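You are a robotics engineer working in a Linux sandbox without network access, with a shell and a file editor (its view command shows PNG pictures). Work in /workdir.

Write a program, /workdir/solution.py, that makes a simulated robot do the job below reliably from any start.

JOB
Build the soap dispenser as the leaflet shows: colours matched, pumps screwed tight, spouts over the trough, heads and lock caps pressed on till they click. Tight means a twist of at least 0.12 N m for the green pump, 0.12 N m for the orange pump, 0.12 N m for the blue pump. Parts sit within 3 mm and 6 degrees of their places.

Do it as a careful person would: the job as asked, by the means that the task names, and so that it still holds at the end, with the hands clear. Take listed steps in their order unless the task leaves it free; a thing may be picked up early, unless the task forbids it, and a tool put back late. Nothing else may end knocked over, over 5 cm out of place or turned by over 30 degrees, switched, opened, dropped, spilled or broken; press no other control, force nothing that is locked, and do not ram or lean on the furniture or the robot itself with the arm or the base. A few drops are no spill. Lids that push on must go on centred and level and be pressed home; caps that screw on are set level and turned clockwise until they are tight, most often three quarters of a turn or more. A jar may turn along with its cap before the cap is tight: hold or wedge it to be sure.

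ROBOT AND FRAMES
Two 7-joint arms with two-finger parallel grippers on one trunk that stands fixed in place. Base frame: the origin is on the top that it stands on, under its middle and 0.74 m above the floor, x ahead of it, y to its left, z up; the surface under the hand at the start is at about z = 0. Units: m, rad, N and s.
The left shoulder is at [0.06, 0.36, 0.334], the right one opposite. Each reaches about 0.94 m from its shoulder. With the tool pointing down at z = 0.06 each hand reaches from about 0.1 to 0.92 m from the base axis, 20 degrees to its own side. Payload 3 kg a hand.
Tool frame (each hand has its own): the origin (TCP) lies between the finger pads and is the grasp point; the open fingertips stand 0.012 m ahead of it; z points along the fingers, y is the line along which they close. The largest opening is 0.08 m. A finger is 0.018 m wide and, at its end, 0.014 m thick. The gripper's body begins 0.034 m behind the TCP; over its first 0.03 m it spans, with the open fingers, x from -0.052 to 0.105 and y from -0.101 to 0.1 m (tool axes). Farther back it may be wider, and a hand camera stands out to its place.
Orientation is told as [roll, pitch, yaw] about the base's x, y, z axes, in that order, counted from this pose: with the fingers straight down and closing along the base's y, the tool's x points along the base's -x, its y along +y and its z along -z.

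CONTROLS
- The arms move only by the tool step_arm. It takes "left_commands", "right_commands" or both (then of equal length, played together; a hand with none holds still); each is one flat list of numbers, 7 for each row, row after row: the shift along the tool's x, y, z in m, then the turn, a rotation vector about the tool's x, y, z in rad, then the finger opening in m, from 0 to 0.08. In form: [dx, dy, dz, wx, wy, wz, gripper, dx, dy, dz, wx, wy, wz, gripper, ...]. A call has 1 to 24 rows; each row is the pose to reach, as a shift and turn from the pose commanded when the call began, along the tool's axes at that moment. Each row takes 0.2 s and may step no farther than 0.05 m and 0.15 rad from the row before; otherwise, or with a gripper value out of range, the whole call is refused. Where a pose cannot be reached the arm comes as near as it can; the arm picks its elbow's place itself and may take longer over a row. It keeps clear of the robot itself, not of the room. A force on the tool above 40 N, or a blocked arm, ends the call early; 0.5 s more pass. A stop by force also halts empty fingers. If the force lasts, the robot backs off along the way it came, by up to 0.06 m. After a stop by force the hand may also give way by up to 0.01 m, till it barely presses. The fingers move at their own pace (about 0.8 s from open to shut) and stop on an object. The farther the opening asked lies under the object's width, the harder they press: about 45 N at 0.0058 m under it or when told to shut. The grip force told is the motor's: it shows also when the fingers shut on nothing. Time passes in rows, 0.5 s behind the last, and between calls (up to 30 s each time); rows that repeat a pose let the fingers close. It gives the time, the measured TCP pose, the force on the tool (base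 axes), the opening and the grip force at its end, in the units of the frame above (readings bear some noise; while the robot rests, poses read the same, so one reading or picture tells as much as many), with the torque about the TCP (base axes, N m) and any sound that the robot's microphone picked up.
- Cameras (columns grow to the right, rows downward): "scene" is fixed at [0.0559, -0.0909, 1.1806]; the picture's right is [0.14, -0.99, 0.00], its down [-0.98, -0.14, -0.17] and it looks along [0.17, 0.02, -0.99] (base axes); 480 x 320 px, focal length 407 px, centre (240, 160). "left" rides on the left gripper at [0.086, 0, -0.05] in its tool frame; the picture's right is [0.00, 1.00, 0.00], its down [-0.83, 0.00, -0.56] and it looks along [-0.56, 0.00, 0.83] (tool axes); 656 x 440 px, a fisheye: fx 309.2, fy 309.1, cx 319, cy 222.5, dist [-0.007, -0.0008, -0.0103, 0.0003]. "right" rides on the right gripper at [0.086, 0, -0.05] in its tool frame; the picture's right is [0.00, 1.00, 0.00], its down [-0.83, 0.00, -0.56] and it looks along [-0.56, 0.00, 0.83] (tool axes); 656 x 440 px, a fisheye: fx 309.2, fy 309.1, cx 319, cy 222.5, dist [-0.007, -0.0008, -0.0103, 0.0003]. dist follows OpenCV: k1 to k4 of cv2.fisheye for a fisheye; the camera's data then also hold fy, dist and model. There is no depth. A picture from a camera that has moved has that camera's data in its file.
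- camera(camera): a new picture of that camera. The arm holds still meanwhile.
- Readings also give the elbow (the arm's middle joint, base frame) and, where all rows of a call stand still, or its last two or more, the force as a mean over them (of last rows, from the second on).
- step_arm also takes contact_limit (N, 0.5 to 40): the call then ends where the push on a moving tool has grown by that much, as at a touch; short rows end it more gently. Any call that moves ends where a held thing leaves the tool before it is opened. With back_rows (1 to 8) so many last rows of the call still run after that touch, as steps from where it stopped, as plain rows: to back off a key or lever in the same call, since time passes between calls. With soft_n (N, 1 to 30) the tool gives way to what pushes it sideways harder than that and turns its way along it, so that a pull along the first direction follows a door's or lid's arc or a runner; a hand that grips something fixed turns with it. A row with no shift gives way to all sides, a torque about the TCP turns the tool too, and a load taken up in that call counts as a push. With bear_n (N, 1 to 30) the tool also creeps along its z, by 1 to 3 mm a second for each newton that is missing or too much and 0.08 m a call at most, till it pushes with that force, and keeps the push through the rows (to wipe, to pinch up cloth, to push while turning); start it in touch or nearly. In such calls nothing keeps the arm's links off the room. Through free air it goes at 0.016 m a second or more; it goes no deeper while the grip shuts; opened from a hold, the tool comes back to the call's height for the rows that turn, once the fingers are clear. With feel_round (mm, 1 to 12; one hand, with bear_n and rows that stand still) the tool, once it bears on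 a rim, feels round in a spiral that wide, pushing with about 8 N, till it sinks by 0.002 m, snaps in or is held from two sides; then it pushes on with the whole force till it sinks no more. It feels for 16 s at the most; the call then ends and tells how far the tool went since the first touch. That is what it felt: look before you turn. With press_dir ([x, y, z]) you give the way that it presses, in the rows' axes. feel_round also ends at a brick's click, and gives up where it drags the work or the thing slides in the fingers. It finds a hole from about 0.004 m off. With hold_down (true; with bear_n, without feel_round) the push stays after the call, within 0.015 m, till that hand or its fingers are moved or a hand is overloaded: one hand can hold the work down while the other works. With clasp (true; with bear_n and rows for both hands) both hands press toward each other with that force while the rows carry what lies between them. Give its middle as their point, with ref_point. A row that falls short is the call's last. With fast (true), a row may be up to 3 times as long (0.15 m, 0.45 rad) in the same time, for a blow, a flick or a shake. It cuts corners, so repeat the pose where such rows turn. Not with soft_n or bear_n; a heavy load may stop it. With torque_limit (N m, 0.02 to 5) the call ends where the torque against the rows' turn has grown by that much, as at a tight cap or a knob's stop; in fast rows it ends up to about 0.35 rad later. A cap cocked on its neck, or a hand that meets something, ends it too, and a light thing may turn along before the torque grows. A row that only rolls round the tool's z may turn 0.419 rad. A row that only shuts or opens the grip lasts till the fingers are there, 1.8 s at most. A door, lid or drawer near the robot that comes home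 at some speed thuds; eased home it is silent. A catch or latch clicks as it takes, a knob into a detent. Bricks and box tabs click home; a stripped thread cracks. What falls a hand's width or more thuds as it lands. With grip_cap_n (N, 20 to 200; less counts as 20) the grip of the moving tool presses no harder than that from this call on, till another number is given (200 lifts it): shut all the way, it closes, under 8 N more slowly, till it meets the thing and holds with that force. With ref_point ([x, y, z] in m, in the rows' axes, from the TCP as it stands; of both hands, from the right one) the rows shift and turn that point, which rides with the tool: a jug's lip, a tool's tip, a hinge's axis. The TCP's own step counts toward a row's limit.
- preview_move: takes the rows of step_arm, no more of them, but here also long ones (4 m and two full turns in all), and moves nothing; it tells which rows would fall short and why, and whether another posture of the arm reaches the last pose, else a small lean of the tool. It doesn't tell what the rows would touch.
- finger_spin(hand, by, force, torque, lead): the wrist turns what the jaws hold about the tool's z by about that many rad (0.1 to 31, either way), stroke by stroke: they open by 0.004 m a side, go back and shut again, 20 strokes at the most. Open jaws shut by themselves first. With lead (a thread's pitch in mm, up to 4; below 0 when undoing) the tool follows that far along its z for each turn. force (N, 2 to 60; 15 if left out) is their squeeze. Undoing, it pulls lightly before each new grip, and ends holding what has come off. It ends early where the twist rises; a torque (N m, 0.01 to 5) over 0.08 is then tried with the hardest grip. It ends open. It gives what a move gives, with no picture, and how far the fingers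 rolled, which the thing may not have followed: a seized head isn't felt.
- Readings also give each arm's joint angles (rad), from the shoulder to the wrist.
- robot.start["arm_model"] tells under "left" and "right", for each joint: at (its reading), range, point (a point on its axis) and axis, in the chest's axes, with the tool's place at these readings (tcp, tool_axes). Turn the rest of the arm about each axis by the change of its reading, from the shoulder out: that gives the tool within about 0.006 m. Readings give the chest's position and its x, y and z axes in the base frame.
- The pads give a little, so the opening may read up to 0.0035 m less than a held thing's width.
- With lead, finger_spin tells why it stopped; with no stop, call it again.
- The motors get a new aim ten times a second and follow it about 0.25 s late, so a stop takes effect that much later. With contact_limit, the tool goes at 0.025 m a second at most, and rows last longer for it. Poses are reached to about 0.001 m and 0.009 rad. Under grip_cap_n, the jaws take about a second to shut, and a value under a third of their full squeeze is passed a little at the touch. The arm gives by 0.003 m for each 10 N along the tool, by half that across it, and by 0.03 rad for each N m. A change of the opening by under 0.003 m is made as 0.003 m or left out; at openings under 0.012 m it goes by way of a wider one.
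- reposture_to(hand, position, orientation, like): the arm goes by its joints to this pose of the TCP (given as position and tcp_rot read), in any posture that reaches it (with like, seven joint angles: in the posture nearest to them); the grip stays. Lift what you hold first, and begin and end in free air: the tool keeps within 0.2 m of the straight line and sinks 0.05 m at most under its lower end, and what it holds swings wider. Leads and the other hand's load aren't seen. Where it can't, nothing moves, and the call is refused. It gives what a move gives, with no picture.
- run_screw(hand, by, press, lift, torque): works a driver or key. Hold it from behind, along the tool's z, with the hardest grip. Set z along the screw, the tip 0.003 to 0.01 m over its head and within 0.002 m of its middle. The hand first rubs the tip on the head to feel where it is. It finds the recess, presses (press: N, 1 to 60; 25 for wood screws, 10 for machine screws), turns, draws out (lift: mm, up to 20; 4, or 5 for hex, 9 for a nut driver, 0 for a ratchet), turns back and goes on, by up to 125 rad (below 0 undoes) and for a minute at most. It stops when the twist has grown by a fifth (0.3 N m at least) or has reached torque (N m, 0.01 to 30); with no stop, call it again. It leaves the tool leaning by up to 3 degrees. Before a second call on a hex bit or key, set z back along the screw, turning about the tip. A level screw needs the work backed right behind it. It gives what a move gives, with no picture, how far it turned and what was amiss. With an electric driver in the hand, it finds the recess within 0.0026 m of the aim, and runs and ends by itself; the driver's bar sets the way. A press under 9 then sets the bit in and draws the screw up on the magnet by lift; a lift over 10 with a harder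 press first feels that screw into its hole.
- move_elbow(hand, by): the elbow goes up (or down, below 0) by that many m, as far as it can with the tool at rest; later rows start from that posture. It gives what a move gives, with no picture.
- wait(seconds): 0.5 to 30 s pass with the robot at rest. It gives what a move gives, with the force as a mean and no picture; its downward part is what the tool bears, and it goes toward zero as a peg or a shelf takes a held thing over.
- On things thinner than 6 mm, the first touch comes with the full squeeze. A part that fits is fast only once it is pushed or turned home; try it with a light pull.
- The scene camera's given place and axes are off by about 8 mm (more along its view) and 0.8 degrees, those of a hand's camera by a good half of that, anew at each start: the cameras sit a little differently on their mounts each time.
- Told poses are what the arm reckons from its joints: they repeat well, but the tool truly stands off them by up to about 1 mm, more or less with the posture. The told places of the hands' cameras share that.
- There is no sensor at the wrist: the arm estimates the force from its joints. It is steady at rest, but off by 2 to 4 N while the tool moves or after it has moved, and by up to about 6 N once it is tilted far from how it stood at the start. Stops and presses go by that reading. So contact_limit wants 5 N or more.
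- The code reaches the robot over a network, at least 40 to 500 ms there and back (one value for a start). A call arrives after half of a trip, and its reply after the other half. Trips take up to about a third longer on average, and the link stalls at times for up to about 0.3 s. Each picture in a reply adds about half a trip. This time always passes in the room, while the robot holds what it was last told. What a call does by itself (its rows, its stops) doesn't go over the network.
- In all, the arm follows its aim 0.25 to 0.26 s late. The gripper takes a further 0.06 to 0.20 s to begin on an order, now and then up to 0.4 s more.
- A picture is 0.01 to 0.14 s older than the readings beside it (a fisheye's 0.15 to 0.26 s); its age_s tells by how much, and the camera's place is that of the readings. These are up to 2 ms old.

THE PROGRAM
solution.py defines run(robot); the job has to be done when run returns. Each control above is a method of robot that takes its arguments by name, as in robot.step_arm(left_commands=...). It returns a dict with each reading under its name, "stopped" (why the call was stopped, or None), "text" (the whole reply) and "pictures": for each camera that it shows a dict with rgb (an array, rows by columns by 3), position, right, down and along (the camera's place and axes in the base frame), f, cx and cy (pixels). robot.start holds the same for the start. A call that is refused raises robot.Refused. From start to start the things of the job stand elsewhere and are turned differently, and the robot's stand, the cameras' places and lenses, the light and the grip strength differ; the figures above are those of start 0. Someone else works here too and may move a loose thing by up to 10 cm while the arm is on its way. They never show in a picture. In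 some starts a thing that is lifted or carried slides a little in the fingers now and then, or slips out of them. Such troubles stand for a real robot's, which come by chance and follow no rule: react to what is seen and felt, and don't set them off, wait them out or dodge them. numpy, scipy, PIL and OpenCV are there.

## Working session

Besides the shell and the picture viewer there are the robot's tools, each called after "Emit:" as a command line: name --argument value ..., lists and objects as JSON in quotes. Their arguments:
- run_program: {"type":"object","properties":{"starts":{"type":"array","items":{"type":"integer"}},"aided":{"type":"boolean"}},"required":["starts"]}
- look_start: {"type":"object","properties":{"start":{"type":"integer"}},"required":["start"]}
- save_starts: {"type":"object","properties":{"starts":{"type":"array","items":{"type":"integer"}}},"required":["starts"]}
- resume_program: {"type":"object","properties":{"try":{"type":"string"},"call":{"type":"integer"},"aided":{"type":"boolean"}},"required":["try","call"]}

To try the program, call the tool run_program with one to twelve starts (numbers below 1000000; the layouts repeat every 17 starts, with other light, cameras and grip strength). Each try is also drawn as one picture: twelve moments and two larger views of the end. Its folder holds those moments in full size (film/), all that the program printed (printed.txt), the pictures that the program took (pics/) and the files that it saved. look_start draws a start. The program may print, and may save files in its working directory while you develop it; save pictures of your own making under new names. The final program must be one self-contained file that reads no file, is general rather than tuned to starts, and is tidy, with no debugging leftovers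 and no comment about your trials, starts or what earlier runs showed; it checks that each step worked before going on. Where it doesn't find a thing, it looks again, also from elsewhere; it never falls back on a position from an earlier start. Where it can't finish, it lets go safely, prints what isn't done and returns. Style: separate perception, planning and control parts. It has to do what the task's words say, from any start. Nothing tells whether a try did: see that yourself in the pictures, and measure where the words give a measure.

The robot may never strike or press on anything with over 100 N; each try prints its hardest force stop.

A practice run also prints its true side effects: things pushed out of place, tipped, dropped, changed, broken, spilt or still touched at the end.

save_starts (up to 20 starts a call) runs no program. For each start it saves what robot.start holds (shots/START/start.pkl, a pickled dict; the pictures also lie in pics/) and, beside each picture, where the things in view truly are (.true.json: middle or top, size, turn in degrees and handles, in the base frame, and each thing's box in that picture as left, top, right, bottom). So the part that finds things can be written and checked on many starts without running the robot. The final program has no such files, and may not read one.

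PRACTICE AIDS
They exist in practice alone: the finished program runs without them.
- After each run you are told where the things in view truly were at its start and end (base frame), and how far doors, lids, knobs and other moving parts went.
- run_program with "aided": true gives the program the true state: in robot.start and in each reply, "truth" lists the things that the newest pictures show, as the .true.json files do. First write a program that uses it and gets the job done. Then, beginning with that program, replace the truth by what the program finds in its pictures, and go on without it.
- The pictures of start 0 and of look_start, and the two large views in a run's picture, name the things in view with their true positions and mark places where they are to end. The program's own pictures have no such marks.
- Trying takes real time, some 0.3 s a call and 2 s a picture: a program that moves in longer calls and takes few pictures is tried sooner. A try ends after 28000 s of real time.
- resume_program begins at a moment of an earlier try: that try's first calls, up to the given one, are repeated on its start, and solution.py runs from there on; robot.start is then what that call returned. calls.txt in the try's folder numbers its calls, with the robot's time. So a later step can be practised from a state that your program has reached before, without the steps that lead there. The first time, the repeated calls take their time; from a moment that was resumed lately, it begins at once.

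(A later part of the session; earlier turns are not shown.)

```bash
cd /workdir && ls && wc -l src/*.py dev/*.py lib.py && cat mk.sh && cat src/a_geom.py src/b_shape.py
```

```text
both.sh
dev
dimfit.py
f1.py
f2.py
found0.pkl
found1.pkl
found10.pkl
found11.pkl
found12.pkl
found13.pkl
found14.pkl
found15.pkl
found16.pkl
found2.pkl
found3.pkl
found4.pkl
found5.pkl
found6.pkl
found7.pkl
found8.pkl
found9.pkl
k0.py
lay.py
layouts.pkl
lib.py
m1.py
mk.sh
mo9.pkl
mont.py
o1.txt
o2.txt
ortho.py
pics
runs
shots
solution.py
src
start0
sv.py
t1.py
t10.py
t11.py
t12.py
t13.py
t14.py
t15.py
t16.py
t17.py
t18.py
t19.py
t2.py
t3.py
t4.py
t5.py
t6.py
t7.py
t8.py
t9.py
tr.py
tri.py
    97 src/a_geom.py
   195 src/b_shape.py
   100 src/c_arm.py
   193 src/d_kit.py
   262 src/e_view.py
   211 src/f_find.py
   277 src/g_plan.py
   126 src/h_control.py
    86 src/i_scout.py
   111 dev/b_shape_old.py
    44 dev/base.py
    14 dev/e1.py
    45 dev/e10.py
    16 dev/e11.py
    27 dev/e12.py
     9 dev/e13.py
    34 dev/e14.py
    21 dev/e15.py
    10 dev/e16.py
    54 dev/e17.py
     2 dev/e18.py
    60 dev/e2.py
    24 dev/e3.py
    15 dev/e4.py
    31 dev/e5.py
    11 dev/e6.py
    32 dev/e7.py
    34 dev/e8.py
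    63 dev/e9.py
    21 dev/hook.py
    31 dev/stub0.py
    73 lib.py
  2329 total
#!/bin/sh
# usage: mk.sh [dev files...]
cd /workdir; { for f in src/*.py; do cat $f; printf '\n\n'; done; for f in "$@"; do cat $f; done; } > solution.py
"""Builds the three-bottle soap dispenser of the leaflet with two arms and their hand cameras.

Parts of the program: geometry, shapes of the kit, perception, planning, control, and the job itself.
All lengths are in metres, all poses are 4 x 4 matrices in the base frame unless said otherwise.
"""
import functools
import itertools
import math
from dataclasses import dataclass

import cv2
import numpy as np
from scipy import ndimage
from scipy.sparse import csgraph
from scipy.spatial.transform import Rotation

HANDS = ("left", "right")
OTHER = {"left": "right", "right": "left"}
COLOURS = ("green", "orange", "blue")
MM = 0.001


# ======================================================================================
# Geometry
# ======================================================================================

def pose(shift=(0, 0, 0), turn=(0, 0, 0)):
    """Pose from a shift and a rotation vector."""
    matrix = np.eye(4)
    matrix[:3, :3] = cv2.Rodrigues(np.array(turn, float))[0]
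    matrix[:3, 3] = shift
    return matrix


def planar(x=0.0, y=0.0, z=0.0, yaw=0.0):
    return pose((x, y, z), (0, 0, yaw))


def inverse(matrix):
    result = np.eye(4)
    result[:3, :3] = matrix[:3, :3].T
    result[:3, 3] = -matrix[:3, :3].T @ matrix[:3, 3]
    return result


def apply(matrix, points):
    return np.asarray(points) @ matrix[:3, :3].T + matrix[:3, 3]


def shifted(matrix, shift):
    result = matrix.copy()
    result[:3, 3] += shift
    return result


def raised(matrix, height):
    return shifted(matrix, (0, 0, height))


def turn_of(matrix):
    return Rotation.from_matrix(matrix[:3, :3]).as_rotvec()


def yaw_of(matrix):
    return math.atan2(matrix[1, 0], matrix[0, 0])


def tilt_of(matrix):
    return math.acos(min(1.0, matrix[2, 2]))


def wrap(angle, period=2 * math.pi):
    return (angle + period / 2) % period - period / 2


def distance(a, b):
    return float(np.linalg.norm(a[:3, 3] - b[:3, 3]))


def angle_between(a, b):
    return math.acos(max(-1.0, min(1.0, (np.sum(a[:3, :3] * b[:3, :3]) - 1) / 2)))


def blend(a, b, share):
    """Pose that lies the given share of the straight way from a to b."""
    result = a @ pose(turn=share * turn_of(inverse(a) @ b))
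    result[:3, 3] = a[:3, 3] + share * (b[:3, 3] - a[:3, 3])
    return result


def unit(vectors):
    return vectors / (np.linalg.norm(vectors, axis=-1, keepdims=True) + 1e-12)


TOOL_DOWN = pose(turn=(0, math.pi, 0))


class Boxes:
    """A batch of oriented boxes."""

    def __init__(self, poses, halves):
        self.poses = np.asarray(poses, float)
        self.halves = np.broadcast_to(halves, self.poses.shape[:-2] + (3,))

    @classmethod
    def spanning(cls, spans):
        """Boxes along the axes, each given by its ranges in x, y and z."""
        spans = np.array(spans, float).reshape(-1, 3, 2)
        poses = np.tile(np.eye(4), (len(spans), 1, 1))
        poses[:, :3, 3] = spans.mean(2)
        return cls(poses, np.ptp(spans, axis=2) / 2)

    @classmethod
    def joined(cls, batches):
        return cls(np.concatenate([batch.poses for batch in batches]),
                   np.concatenate([batch.halves for batch in batches]))

    def __getitem__(self, index):
        return Boxes(self.poses[index], self.halves[index])

    def at(self, poses):
        """The boxes carried to a pose, or to each of many."""
        return Boxes(poses[..., None, :, :] @ self.poses, self.halves)

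    def grown(self, margin):
        return Boxes(self.poses, self.halves + margin)

    def corners(self):
        local = np.array(list(itertools.product((-1, 1), repeat=3))) * self.halves[:, None]
        return local @ self.poses[:, :3, :3].swapaxes(1, 2) + self.poses[:, None, :3, 3]

    def bounds(self):
        reach = (np.abs(self.poses[..., :3, :3]) @ self.halves[..., None])[..., 0]
        return self.poses[..., :3, 3] - reach, self.poses[..., :3, 3] + reach

    def gaps_to_points(self, points):
        """Distance of each point from each box; the boxes are on the last axis."""
        local = (points[..., None, :, :] - self.poses[..., None, :3, 3]) @ self.poses[..., :3, :3]
        return np.linalg.norm(np.maximum(np.abs(local) - self.halves[..., None, :], 0), axis=-1).swapaxes(-1, -2)

    def gaps_to(self, others, enough):
        """Least gap between each of these boxes and the others, by separating axes; capped at enough."""
        mine = Boxes(self.poses.reshape(-1, 4, 4), self.halves.reshape(-1, 3))
        (low, high), (other_low, other_high) = mine.bounds(), others.bounds()
        near = np.flatnonzero(np.all((other_low < high.max(0) + enough) & (other_high > low.min(0) - enough), 1))
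        i, j = np.nonzero(np.all((other_low[near] < high[:, None] + enough)
                                 & (other_high[near] > low[:, None] - enough), 2))
        a, b = mine[i], others[near[j]]
        axes_a, axes_b = a.poses[:, :3, :3], b.poses[:, :3, :3]
        crossed = np.cross(axes_a[..., None], axes_b[:, :, None], axis=1).reshape(-1, 3, 9)
        axes = unit(np.concatenate([axes_a, axes_b, crossed], 2).swapaxes(1, 2))
        apart = (np.abs(axes @ (b.poses[:, :3, 3:] - a.poses[:, :3, 3:]))
                 - np.abs(axes @ axes_a) @ a.halves[..., None] - np.abs(axes @ axes_b) @ b.halves[..., None])[..., 0]
        gaps = np.full(len(low), enough, float)
        np.minimum.at(gaps, i, np.where(np.linalg.norm(axes, axis=2) > 0.5, apart, -1).max(1, initial=-1))
        return gaps.reshape(self.poses.shape[:-2])

    def depths(self, eye, rays):
        """How far each ray runs from the eye to the first box, and whether it comes in through a top face."""
        axes = self.poses[:, :3, :3]
        start = np.einsum("bij,bi->bj", axes, eye - self.poses[:, :3, 3])[:, :, None]
        pace = 1 / (axes.swapaxes(1, 2) @ rays.T + 1e-12)
        middle, half = -start * pace, self.halves[:, :, None] * np.abs(pace)
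        enter = middle - half
        near = enter.max(1)
        return near, (middle + half).min(1), enter[:, 2] >= near


class Shape:
    """A rigid thing of boxes and upright cylinders, with the edges that show in a picture. Built in millimetres."""

    def __init__(self, spacing=2.0):
        self.spacing = spacing * MM
        self.spans = []
        self.cylinders = []
        self.holes = []
        self.plain = []
        self.points = np.zeros((0, 3))
        self.tangents = np.zeros((0, 3))

    def _add(self, points, tangents):
        self.points = np.vstack([self.points, points])
        self.tangents = np.vstack([self.tangents, tangents])

    def line(self, a, b):
        a, b = MM * np.array(a), MM * np.array(b)
        count = max(3, round(np.linalg.norm(b - a) / self.spacing))
        share = (np.arange(count)[:, None] + 1) / (count + 1)
        self._add(a + share * (b - a), np.tile(unit(b - a), (count, 1)))

    def circle(self, x, y, z, radius):
        count = max(16, round(2 * math.pi * radius * MM / self.spacing))
        angles = np.arange(count) * 2 * math.pi / count
        cos, sin, zero = np.cos(angles), np.sin(angles), np.zeros(count)
        self._add(MM * np.c_[x + radius * cos, y + radius * sin, zero + z], np.c_[-sin, cos, zero])

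    def rectangle(self, x, y, z, length, width):
        corners = [(x + i * length / 2, y + j * width / 2, z) for i, j in ((1, 1), (-1, 1), (-1, -1), (1, -1))]
        for a, b in zip(corners, corners[1:] + corners[:1]):
            self.line(a, b)
        return corners

    def solid(self, x, y, low, high, length, width):
        self.spans.append(MM * np.array([(x - length / 2, x + length / 2), (y - width / 2, y + width / 2), (low, high)]))
        return self

    def box(self, x, y, low, high, length, width):
        for a, b in zip(self.rectangle(x, y, low, length, width), self.rectangle(x, y, high, length, width)):
            self.line(a, b)
        return self.solid(x, y, low, high, length, width)

    def frame(self, x, y, low, high, length, width, wall):
        """Four walls round an opening of the given length and width."""
        for side in (-1, 1):
            self.solid(x + side * (length + wall) / 2, y, low, high, wall, width + 2 * wall)
            self.solid(x, y + side * (width + wall) / 2, low, high, length, wall)
        self.rectangle(x, y, high, length, width)
        self.rectangle(x, y, high, length + 2 * wall, width + 2 * wall)
        return self

    def cylinder(self, x, y, low, high, radius, foot=True, plain=False):
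        """An upright cylinder; a plain one does not have the colour of the thing."""
        self.cylinders.append(MM * np.array([x, y, radius, low, high]))
        self.plain.append(plain)
        for z in (low, high)[not foot:]:
            self.circle(x, y, z, radius)
        return self

    def hole(self, x, y, low, high, radius):
        self.holes.append(MM * np.array([x, y, radius, low]))
        self.circle(x, y, high, radius)
        return self

    def boxes(self):
        return Boxes.spanning(self.spans)

    def hull(self):
        """Boxes that cover the whole thing."""
        return Boxes.spanning(self.spans + [((x - r, x + r), (y - r, y + r), (low, high))
                                            for x, y, r, low, high in self.cylinders])

    def outline(self):
        """One box round the whole thing."""
        low, high = self.hull.bounds()
        return Boxes.spanning(np.c_[low.min(0), high.max(0)])

    def edges(self, eye):
        """Edge points and their tangents as seen from eye, the flanks of the cylinders included."""
        points, tangents = [self.points], [self.tangents]
        for x, y, radius, low, high in self.cylinders:
            away = math.hypot(eye[0] - x, eye[1] - y)
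            if away > 1.3 * radius:
                count = max(1, round((high - low) / self.spacing))
                heights = low + (np.arange(count) + 0.5) * (high - low) / count
                for side in (-1, 1):
                    angle = math.atan2(eye[1] - y, eye[0] - x) + side * math.acos(radius / away)
                    foot = (x + radius * math.cos(angle), y + radius * math.sin(angle))
                    points.append(np.c_[np.tile(foot, (count, 1)), heights])
                    tangents.append(np.tile((0.0, 0.0, 1.0), (count, 1)))
        return np.vstack(points), np.vstack(tangents)

    def cast(self, eye, rays):
        """Depth of the first surface that each ray meets, whether it faces up and whether it has the thing's colour."""
        def within_circle(x, y, radius):
            dx, dy = eye[0] - x, eye[1] - y
            a = rays[:, 0] ** 2 + rays[:, 1] ** 2 + 1e-12
            b = dx * rays[:, 0] + dy * rays[:, 1]
            square = b * b - a * (dx * dx + dy * dy - radius * radius)
            root = np.sqrt(np.maximum(square, 0))
            return np.where(square > 0, (-b - root) / a, np.inf), np.where(square > 0, (-b + root) / a, -np.inf)

        def at_height(z):
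            return (z - eye[2]) / (rays[:, 2] + 1e-12)

        crossings = [self.boxes.depths(eye, rays)]
        for x, y, radius, low, high in self.cylinders:
            enter, leave = within_circle(x, y, radius)
            first, last = np.sort([at_height(low), at_height(high)], axis=0)
            crossings.append((np.maximum(enter, first), np.minimum(leave, last), first >= enter))
        near, far, on_top = (np.vstack(column) for column in zip(*crossings))
        for x, y, radius, low in self.holes:
            enter, leave = within_circle(x, y, radius)
            leave = np.minimum(leave, np.where(at_height(low) > 0, at_height(low), np.inf))
            inside = (enter < near) & (near < leave)
            near, on_top = np.where(inside, leave, near), on_top & ~inside
        near = np.where((near < far) & (near > 0), near, np.inf)
        first, each = near.argmin(0), np.arange(len(rays))
        hit = np.isfinite(near[first, each])
        return near[first, each], hit & on_top[first, each], hit & ~np.array([False] * len(self.spans) + self.plain)[first]
```

```bash
cd /workdir && cat src/c_arm.py src/d_kit.py
```

```text
# ======================================================================================
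# Arm kinematics
# ======================================================================================

class Arm:
    """Kinematics of one seven-joint arm. Postures are arrays whose last axis holds the joint angles."""

    OFFSETS = (0, 0, 0, 0.0825, -0.0825, 0, 0.088)
    LENGTHS = (0.333, 0, 0.316, 0, 0.384, 0, 0)
    TWISTS = (0, -1, 1, 1, -1, 1, 1)
    LOW = np.array([-2.862, -1.728, -2.862, -3.037, -2.862, 0.018, -2.862])
    HIGH = np.array([2.862, 1.728, 2.862, -0.105, 2.862, 3.718, 2.862])
    TOOL = planar(z=0.207, yaw=0.75 * math.pi)
    ZERO = np.array([0, 0, 0, 0, 0, math.pi, math.pi / 4])

    def __init__(self, hand):
        self.hand = hand
        self.side = 1 if hand == "left" else -1
        self.base = planar(0.06, 0.36 * self.side, 0.001)
        self.signs = np.array([-self.side, 1, -self.side, -1, -self.side, -1, -self.side])
        self.links = [pose((a, 0, 0), (twist * math.pi / 2, 0, 0)) @ planar(z=d)
                      for a, d, twist in zip(self.OFFSETS, self.LENGTHS, self.TWISTS)]

    def from_readings(self, readings):
        return self.signs * readings + self.ZERO

    def to_readings(self, posture):
        return self.signs * (posture - self.ZERO)

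    def _joint(self, index, angles):
        turn = np.zeros(np.shape(angles) + (4, 4))
        turn[..., 0, 0] = turn[..., 1, 1] = np.cos(angles)
        turn[..., 1, 0] = np.sin(angles)
        turn[..., 0, 1] = -turn[..., 1, 0]
        turn[..., 2, 2] = turn[..., 3, 3] = 1
        return self.links[index] @ turn

    def frames(self, postures):
        """Poses of the base, the seven links and the tool."""
        frames = [np.broadcast_to(self.base, postures.shape[:-1] + (4, 4))]
        for index in range(7):
            frames.append(frames[-1] @ self._joint(index, postures[..., index]))
        return np.stack(frames + [frames[-1] @ self.TOOL], -3)

    def tool(self, postures):
        return self.frames(postures)[..., -1, :, :]

    def slack(self, postures):
        """Distance of the joints from their nearest limit."""
        return np.minimum(postures - self.LOW, self.HIGH - postures).min(-1)

    def postures(self, tool, samples=120):
        """A spread of all postures that reach the tool pose, in closed form for each angle of the last joint."""
        q7 = np.linspace(self.LOW[6], self.HIGH[6], samples)
        wrist = inverse(self.base) @ tool @ inverse(self.TOOL) @ np.linalg.inv(self._joint(6, q7))
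        shoulder = np.einsum("nij,ni->nj", wrist[:, :3, :3], (0, 0, self.LENGTHS[0]) - wrist[:, :3, 3])
        offset, upper, lower = self.OFFSETS[3], self.LENGTHS[2], self.LENGTHS[4]
        a, b = math.hypot(upper, offset), math.hypot(lower, offset)
        with np.errstate(invalid="ignore"):
            q4 = (np.arccos((a * a + b * b - np.sum(shoulder ** 2, 1)) / (2 * a * b)) - math.pi
                  - math.atan2(offset, upper) - math.atan2(offset, lower))
            across = offset - offset * np.cos(q4) - upper * np.sin(q4)
            along = -lower + offset * np.sin(q4) - upper * np.cos(q4)
            spread = np.arccos(along / np.hypot(shoulder[:, 0], shoulder[:, 1]))
        found = []
        for sign in (-1, 1):
            q6 = (np.arctan2(shoulder[:, 0], shoulder[:, 1]) + sign * spread) % (2 * math.pi)
            forward = shoulder[:, 0] * np.cos(q6) - shoulder[:, 1] * np.sin(q6)
            q5 = np.arctan2(shoulder[:, 2] / across, forward / across)
            forearm = self._joint(3, q4) @ self._joint(4, q5) @ self._joint(5, q6)
            turn = wrist[:, :3, :3] @ forearm[:, :3, :3].transpose(0, 2, 1)
            for flip in (-1, 1):
                q1 = np.arctan2(flip * turn[:, 1, 2], flip * turn[:, 0, 2])
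                q2 = flip * np.arccos(np.clip(turn[:, 2, 2], -1, 1))
                q3 = np.arctan2(flip * turn[:, 2, 1], -flip * turn[:, 2, 0])
                found.append(np.c_[q1, q2, q3, q4, q5, q6, q7])
        found = np.vstack(found)
        return found[self.slack(found) > 0]

    def jacobian(self, frames):
        axes, points = frames[..., 1:8, :3, 2], frames[..., 1:8, :3, 3]
        swing = np.cross(axes, frames[..., 8:, :3, 3] - points)
        return np.concatenate([swing, axes], -1).swapaxes(-1, -2)

    def follow(self, postures, tool):
        """The nearest postures that reach a tool pose close by, and which of them got there."""
        for _ in range(5):
            frames = self.frames(postures)
            now = frames[..., -1, :, :]
            error = np.concatenate([tool[:3, 3] - now[..., :3, 3],
                                    np.cross(now[..., :3, :3], tool[:3, :3], axis=-2).sum(-1) / 2], -1)
            if np.abs(error).max() < 1e-5:
                break
            jacobian = self.jacobian(frames)
            square = jacobian @ jacobian.swapaxes(-1, -2) + 1e-5 * np.eye(6)
            postures = postures + (jacobian.swapaxes(-1, -2) @ np.linalg.solve(square, error[..., None]))[..., 0]
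        return postures, np.abs(error).max(-1) < 1e-3


ARMS = {hand: Arm(hand) for hand in HANDS}
# ======================================================================================
# The kit: shapes, grips and seats
# ======================================================================================

FINGER_AHEAD = 0.012
FINGER_HALF_WIDTH = 0.009
WIDEST = 0.08
TILTS = np.radians([0, 15, -15, 30, -30, 45, -45])
QUARTER = math.pi / 2

PALM = Boxes.spanning(MM * np.array([
    ((-22, 22), (-103, 102), (-110, -34)), ((-32, 32), (-45, 45), (-126, -90)), ((-52, -20), (-17, 17), (-80, -45)),
    ((68, 106), (-17, 17), (-80, -42)), ((20, 70), (-8, 8), (-95, -62)), ((-22, 22), (-90, -40), (-145, -100)),
    ((20, 62), (20, 62), (-140, -105))]))


def fingers(opening):
    """Boxes round the two fingers in the tool's frame, from the tips to the knuckles."""
    steps = ((9, 0, 14.5, -7, 12), (10, 0, 20, -16, -7), (11, 0, 27, -34, -16))
    return Boxes.spanning([((-half * MM, half * MM), (side * (opening / 2 + inner * MM), side * (opening / 2 + outer * MM)),
                            (back * MM, front * MM)) for side in (-1, 1) for half, inner, outer, back, front in steps])


@dataclass(eq=False)
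class Grip:
    """A way to hold a part: the tool's pose in the part's frame and the width between the pads."""
    tool: np.ndarray
    width: float
    cost: float

    @property
    def open(self):
        return min(WIDEST, max(self.width + 0.009, 0.014))


def grips(y, tips, yaws, width, cost=0.0, x=0.0):
    """Grips from above at each tilt, with the lowest corner of the fingers at the height tips (in mm)."""
    return [Grip(planar(x * MM, y * MM, tips * MM + FINGER_AHEAD * math.cos(tilt) + FINGER_HALF_WIDTH * abs(math.sin(tilt)), yaw)
                 @ TOOL_DOWN @ pose(turn=(0, tilt, 0)), width * MM, cost + 1.5 * abs(tilt))
            for yaw in yaws for tilt in TILTS]


@dataclass(eq=False)
class Kind:
    """What is known of a kind of thing beforehand."""
    name: str
    shape: Shape
    turns: int = 2           # it looks the same after this share of a full turn
    grips: tuple = ()
    entry: float = 0.0       # how far it goes down into or over its seat
    lift: float = 0.004      # how far it has to rise to come free of where it is kept
    level: float = 0.0       # height in mm at which its outline from above is sought
    matte: bool = True       # its upward faces are brighter than its walls
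    tint: str = "grey"       # of a thing without a colour of its own
    rests: tuple = (np.eye(4),)   # ways in which it may rest, over a point of the table
    twins: tuple = (0.0,)    # turns after which its outline from above may be mistaken for itself

    @property
    def symmetries(self):
        return [planar(yaw=2 * math.pi * step / self.turns) for step in range(self.turns)]


BAYS = dict(zip(COLOURS, (-66, 0, 66)))
POSTS = (-113, 113)
DECK, FLOOR, POCKET_Y, SLOT_Y, RECESS_Y = 8.5, 9.7, 26.8, -9.5, -36.6
SHOULDER, NECK_TOP, BAR_THICKNESS = 81.8, 101.8, 6.0
ROUND = 24


def resting(height, roll=0):
    return pose((0, 0, height * MM), (math.radians(roll), 0, 0))


def stand_shape():
    shape = Shape(4.0).box(0, 0, 0, DECK, 253, 121.2).frame(0, RECESS_Y, DECK, 13.9, 193.2, 34.6, 2.2)
    for x in BAYS.values():
        shape.frame(x, POCKET_Y, DECK, 29.6, 47.6, 47.6, 3.1).frame(x, SLOT_Y, DECK, 19.5, 45.5, 5, 3.3)
    for x in POSTS:
        shape.cylinder(x, POCKET_Y, DECK, 106.6, 3.6, foot=False, plain=True)
    return shape


def bar_shape():
    shape = Shape(3.0).box(0, 0, 0, BAR_THICKNESS, 248, 46)
    for x, radius in [(x, 12.5) for x in BAYS.values()] + [(x, 4.1) for x in POSTS]:
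        shape.hole(x, 0, -50, BAR_THICKNESS, radius)
    return shape


STAND = Kind("stand", stand_shape(), turns=1, level=6, twins=(0, math.pi))
PLATE = Kind("name plate", Shape(1.5).box(0, 0, 0, 32, 44, 4), entry=0.0112, lift=0.008, level=27,
             grips=grips(0, 22.8, [0], 4) + grips(0, 22.8, [QUARTER], 44, cost=3))
TROUGH = Kind("trough", Shape(3.0).frame(0, 0, 0, 17, 184.6, 26.6, 2.7).solid(0, 0, 0, 2, 185, 27), entry=0.005, level=9,
              grips=grips(-14.65, 6.5, [0, math.pi], 2.7))
BOTTLE = Kind("bottle", Shape().box(0, 0, 0, SHOULDER, 44.6, 44.6).cylinder(0, 0, SHOULDER, NECK_TOP, 11.6)
              .hole(0, 0, 10, NECK_TOP, 8.7), turns=4, entry=0.0213, level=42, twins=(0, 0.5, -0.5),
              grips=grips(0, 62, [0], 46) + grips(0, 85, np.radians([0, 30, 45, 60]), 23.2, cost=2))
BAR = Kind("lock bar", bar_shape(), entry=0.0202, level=3, rests=(resting(12), resting(0)), grips=grips(0, 1, [0], 46))
CAP = Kind("lock cap", Shape(1.2).cylinder(0, 0, 0, 16, 9.5).cylinder(0, 0, 16, 19.8, 6.6, foot=False, plain=True),
           turns=ROUND, entry=0.011, level=18, matte=False, grips=grips(0, 3, [0], 19) + grips(0, 9.5, [0], 19, cost=2))
PUMP = Kind("pump", Shape(1.5).cylinder(0, 0, 0, 19, 16).cylinder(0, 0, 19, 25, 7.3)
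            .cylinder(0, 0, 25, 36.5, 3.5, plain=True).cylinder(0, 0, -66, 0, 2.6, plain=True),
            turns=ROUND, entry=0.08, lift=0.068, level=9, rests=(resting(90),), grips=grips(0, 3, [0], 32))
HEAD = Kind("pump head", Shape(1.5).cylinder(0, 0, 0, 14, 10.3).cylinder(0, 0, 14, 19.5, 11.5)
            .box(0, -30.5, 13.2, 19.3, 6.6, 41), turns=1, entry=0.0115, lift=0.01, level=15,
            rests=(resting(0), resting(8), resting(7.5, 22)),
            grips=grips(0, 3, [QUARTER, -QUARTER], 23)
            + grips(0, 9, [QUARTER, -QUARTER], 23, cost=0.6) + grips(0, 6, np.radians([60, 120, -60, -120]), 23, cost=1.2))

HOLDER_SLOTS = [planar(x, 0, 0.006) for x in (-0.07, 0, 0.07)]
HOLDER = Kind("plate holder", Shape(3.0).box(0, 0, 0, 13, 201, 40), level=9, tint="wood")
RACK = Kind("pump rack", Shape(3.0).box(0, 0, 82, 90, 210, 52).box(0, 0, 0, 7, 210, 72)
            .solid(-101, 0, 7, 82, 8, 52).solid(101, 0, 7, 82, 8, 52), level=45, tint="wood")
CRADLE = Kind("bar rest", Shape().solid(0, 0, 0, 6, 200, 30).solid(-93, 0, 0, 12, 14, 72).solid(93, 0, 0, 12, 14, 72))
BOARD = Kind("head board", Shape(3.0).box(0, 0, 0, 8, 200, 40).solid(-70, 0, 8, 16, 6, 6).solid(0, 0, 8, 16, 6, 6)
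             .solid(70, 0, 8, 16, 6, 6), level=6, tint="wood")
LEAFLET = Kind("leaflet", Shape(8.0).box(0, 155, -2, 0, 430, 310).solid(0, 160, -100, -8, 420, 290), turns=1, matte=False,
               rests=(resting(0, 60),))


@dataclass(eq=False)
class Thing:
    """One thing on the table, what it rests on, and for a part of the kit its seat in the stand's frame."""
    kind: Kind
    colour: str = ""
    seat: np.ndarray = None
    pose: np.ndarray = None
    on: "Thing" = None

    def __str__(self):
        return f"{self.colour} {self.kind.name}".strip()

    @property
    def seated(self):
        return self.on is not None and self.on.kind is STAND

    @property
    def tint(self):
        return self.colour or self.kind.tint

    @property
    def hull(self):
        return self.kind.shape.hull.at(self.pose)


def kit():
    """The parts in the leaflet's order."""
    def part(kind, x, y, z, colour=""):
        return Thing(kind, colour, planar(x * MM, y * MM, z * MM))

    def one_in_each_bay(kind, y, z):
        return [part(kind, x, y, z, colour) for colour, x in BAYS.items()]

    bar_top = FLOOR + SHOULDER + BAR_THICKNESS
    return (one_in_each_bay(PLATE, SLOT_Y, FLOOR) + [part(TROUGH, 0, RECESS_Y, FLOOR)]
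            + one_in_each_bay(BOTTLE, POCKET_Y, FLOOR) + [part(BAR, 0, POCKET_Y, FLOOR + SHOULDER)]
            + [part(CAP, x, POCKET_Y, bar_top) for x in POSTS]
            + one_in_each_bay(PUMP, POCKET_Y, bar_top + 2) + one_in_each_bay(HEAD, POCKET_Y, bar_top + 28.5))


class World:
    """Everything that is known about the table, the things on it and the two arms."""

    def __init__(self):
        self.parts = kit()
        self.fixtures = [Thing(kind) for kind in (STAND, LEAFLET, RACK, HOLDER, BOARD, CRADLE)]
        self.stand, self.leaflet, self.rack, self.holder, self.board, self.cradle = self.fixtures
        self.table = None
        self.room = None
        self.postures = {}

    @property
    def things(self):
        return [thing for thing in self.fixtures + self.parts if thing.pose is not None]

    def besides(self, *things):
        return [thing for thing in self.things if thing not in things]

    def of_kind(self, kind):
        return [thing for thing in self.fixtures + self.parts if thing.kind is kind]

    def part(self, kind, colour=""):
        return next(part for part in self.of_kind(kind) if part.colour == colour)

    def goal(self, part):
        return self.stand.pose @ part.seat

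    def move(self, thing, place):
        """Moves a thing, and with it whatever rests on it."""
        for rider in self.parts:
            if rider.on is thing and thing.pose is not None:
                rider.pose = place @ inverse(thing.pose) @ rider.pose
        thing.pose = place
```

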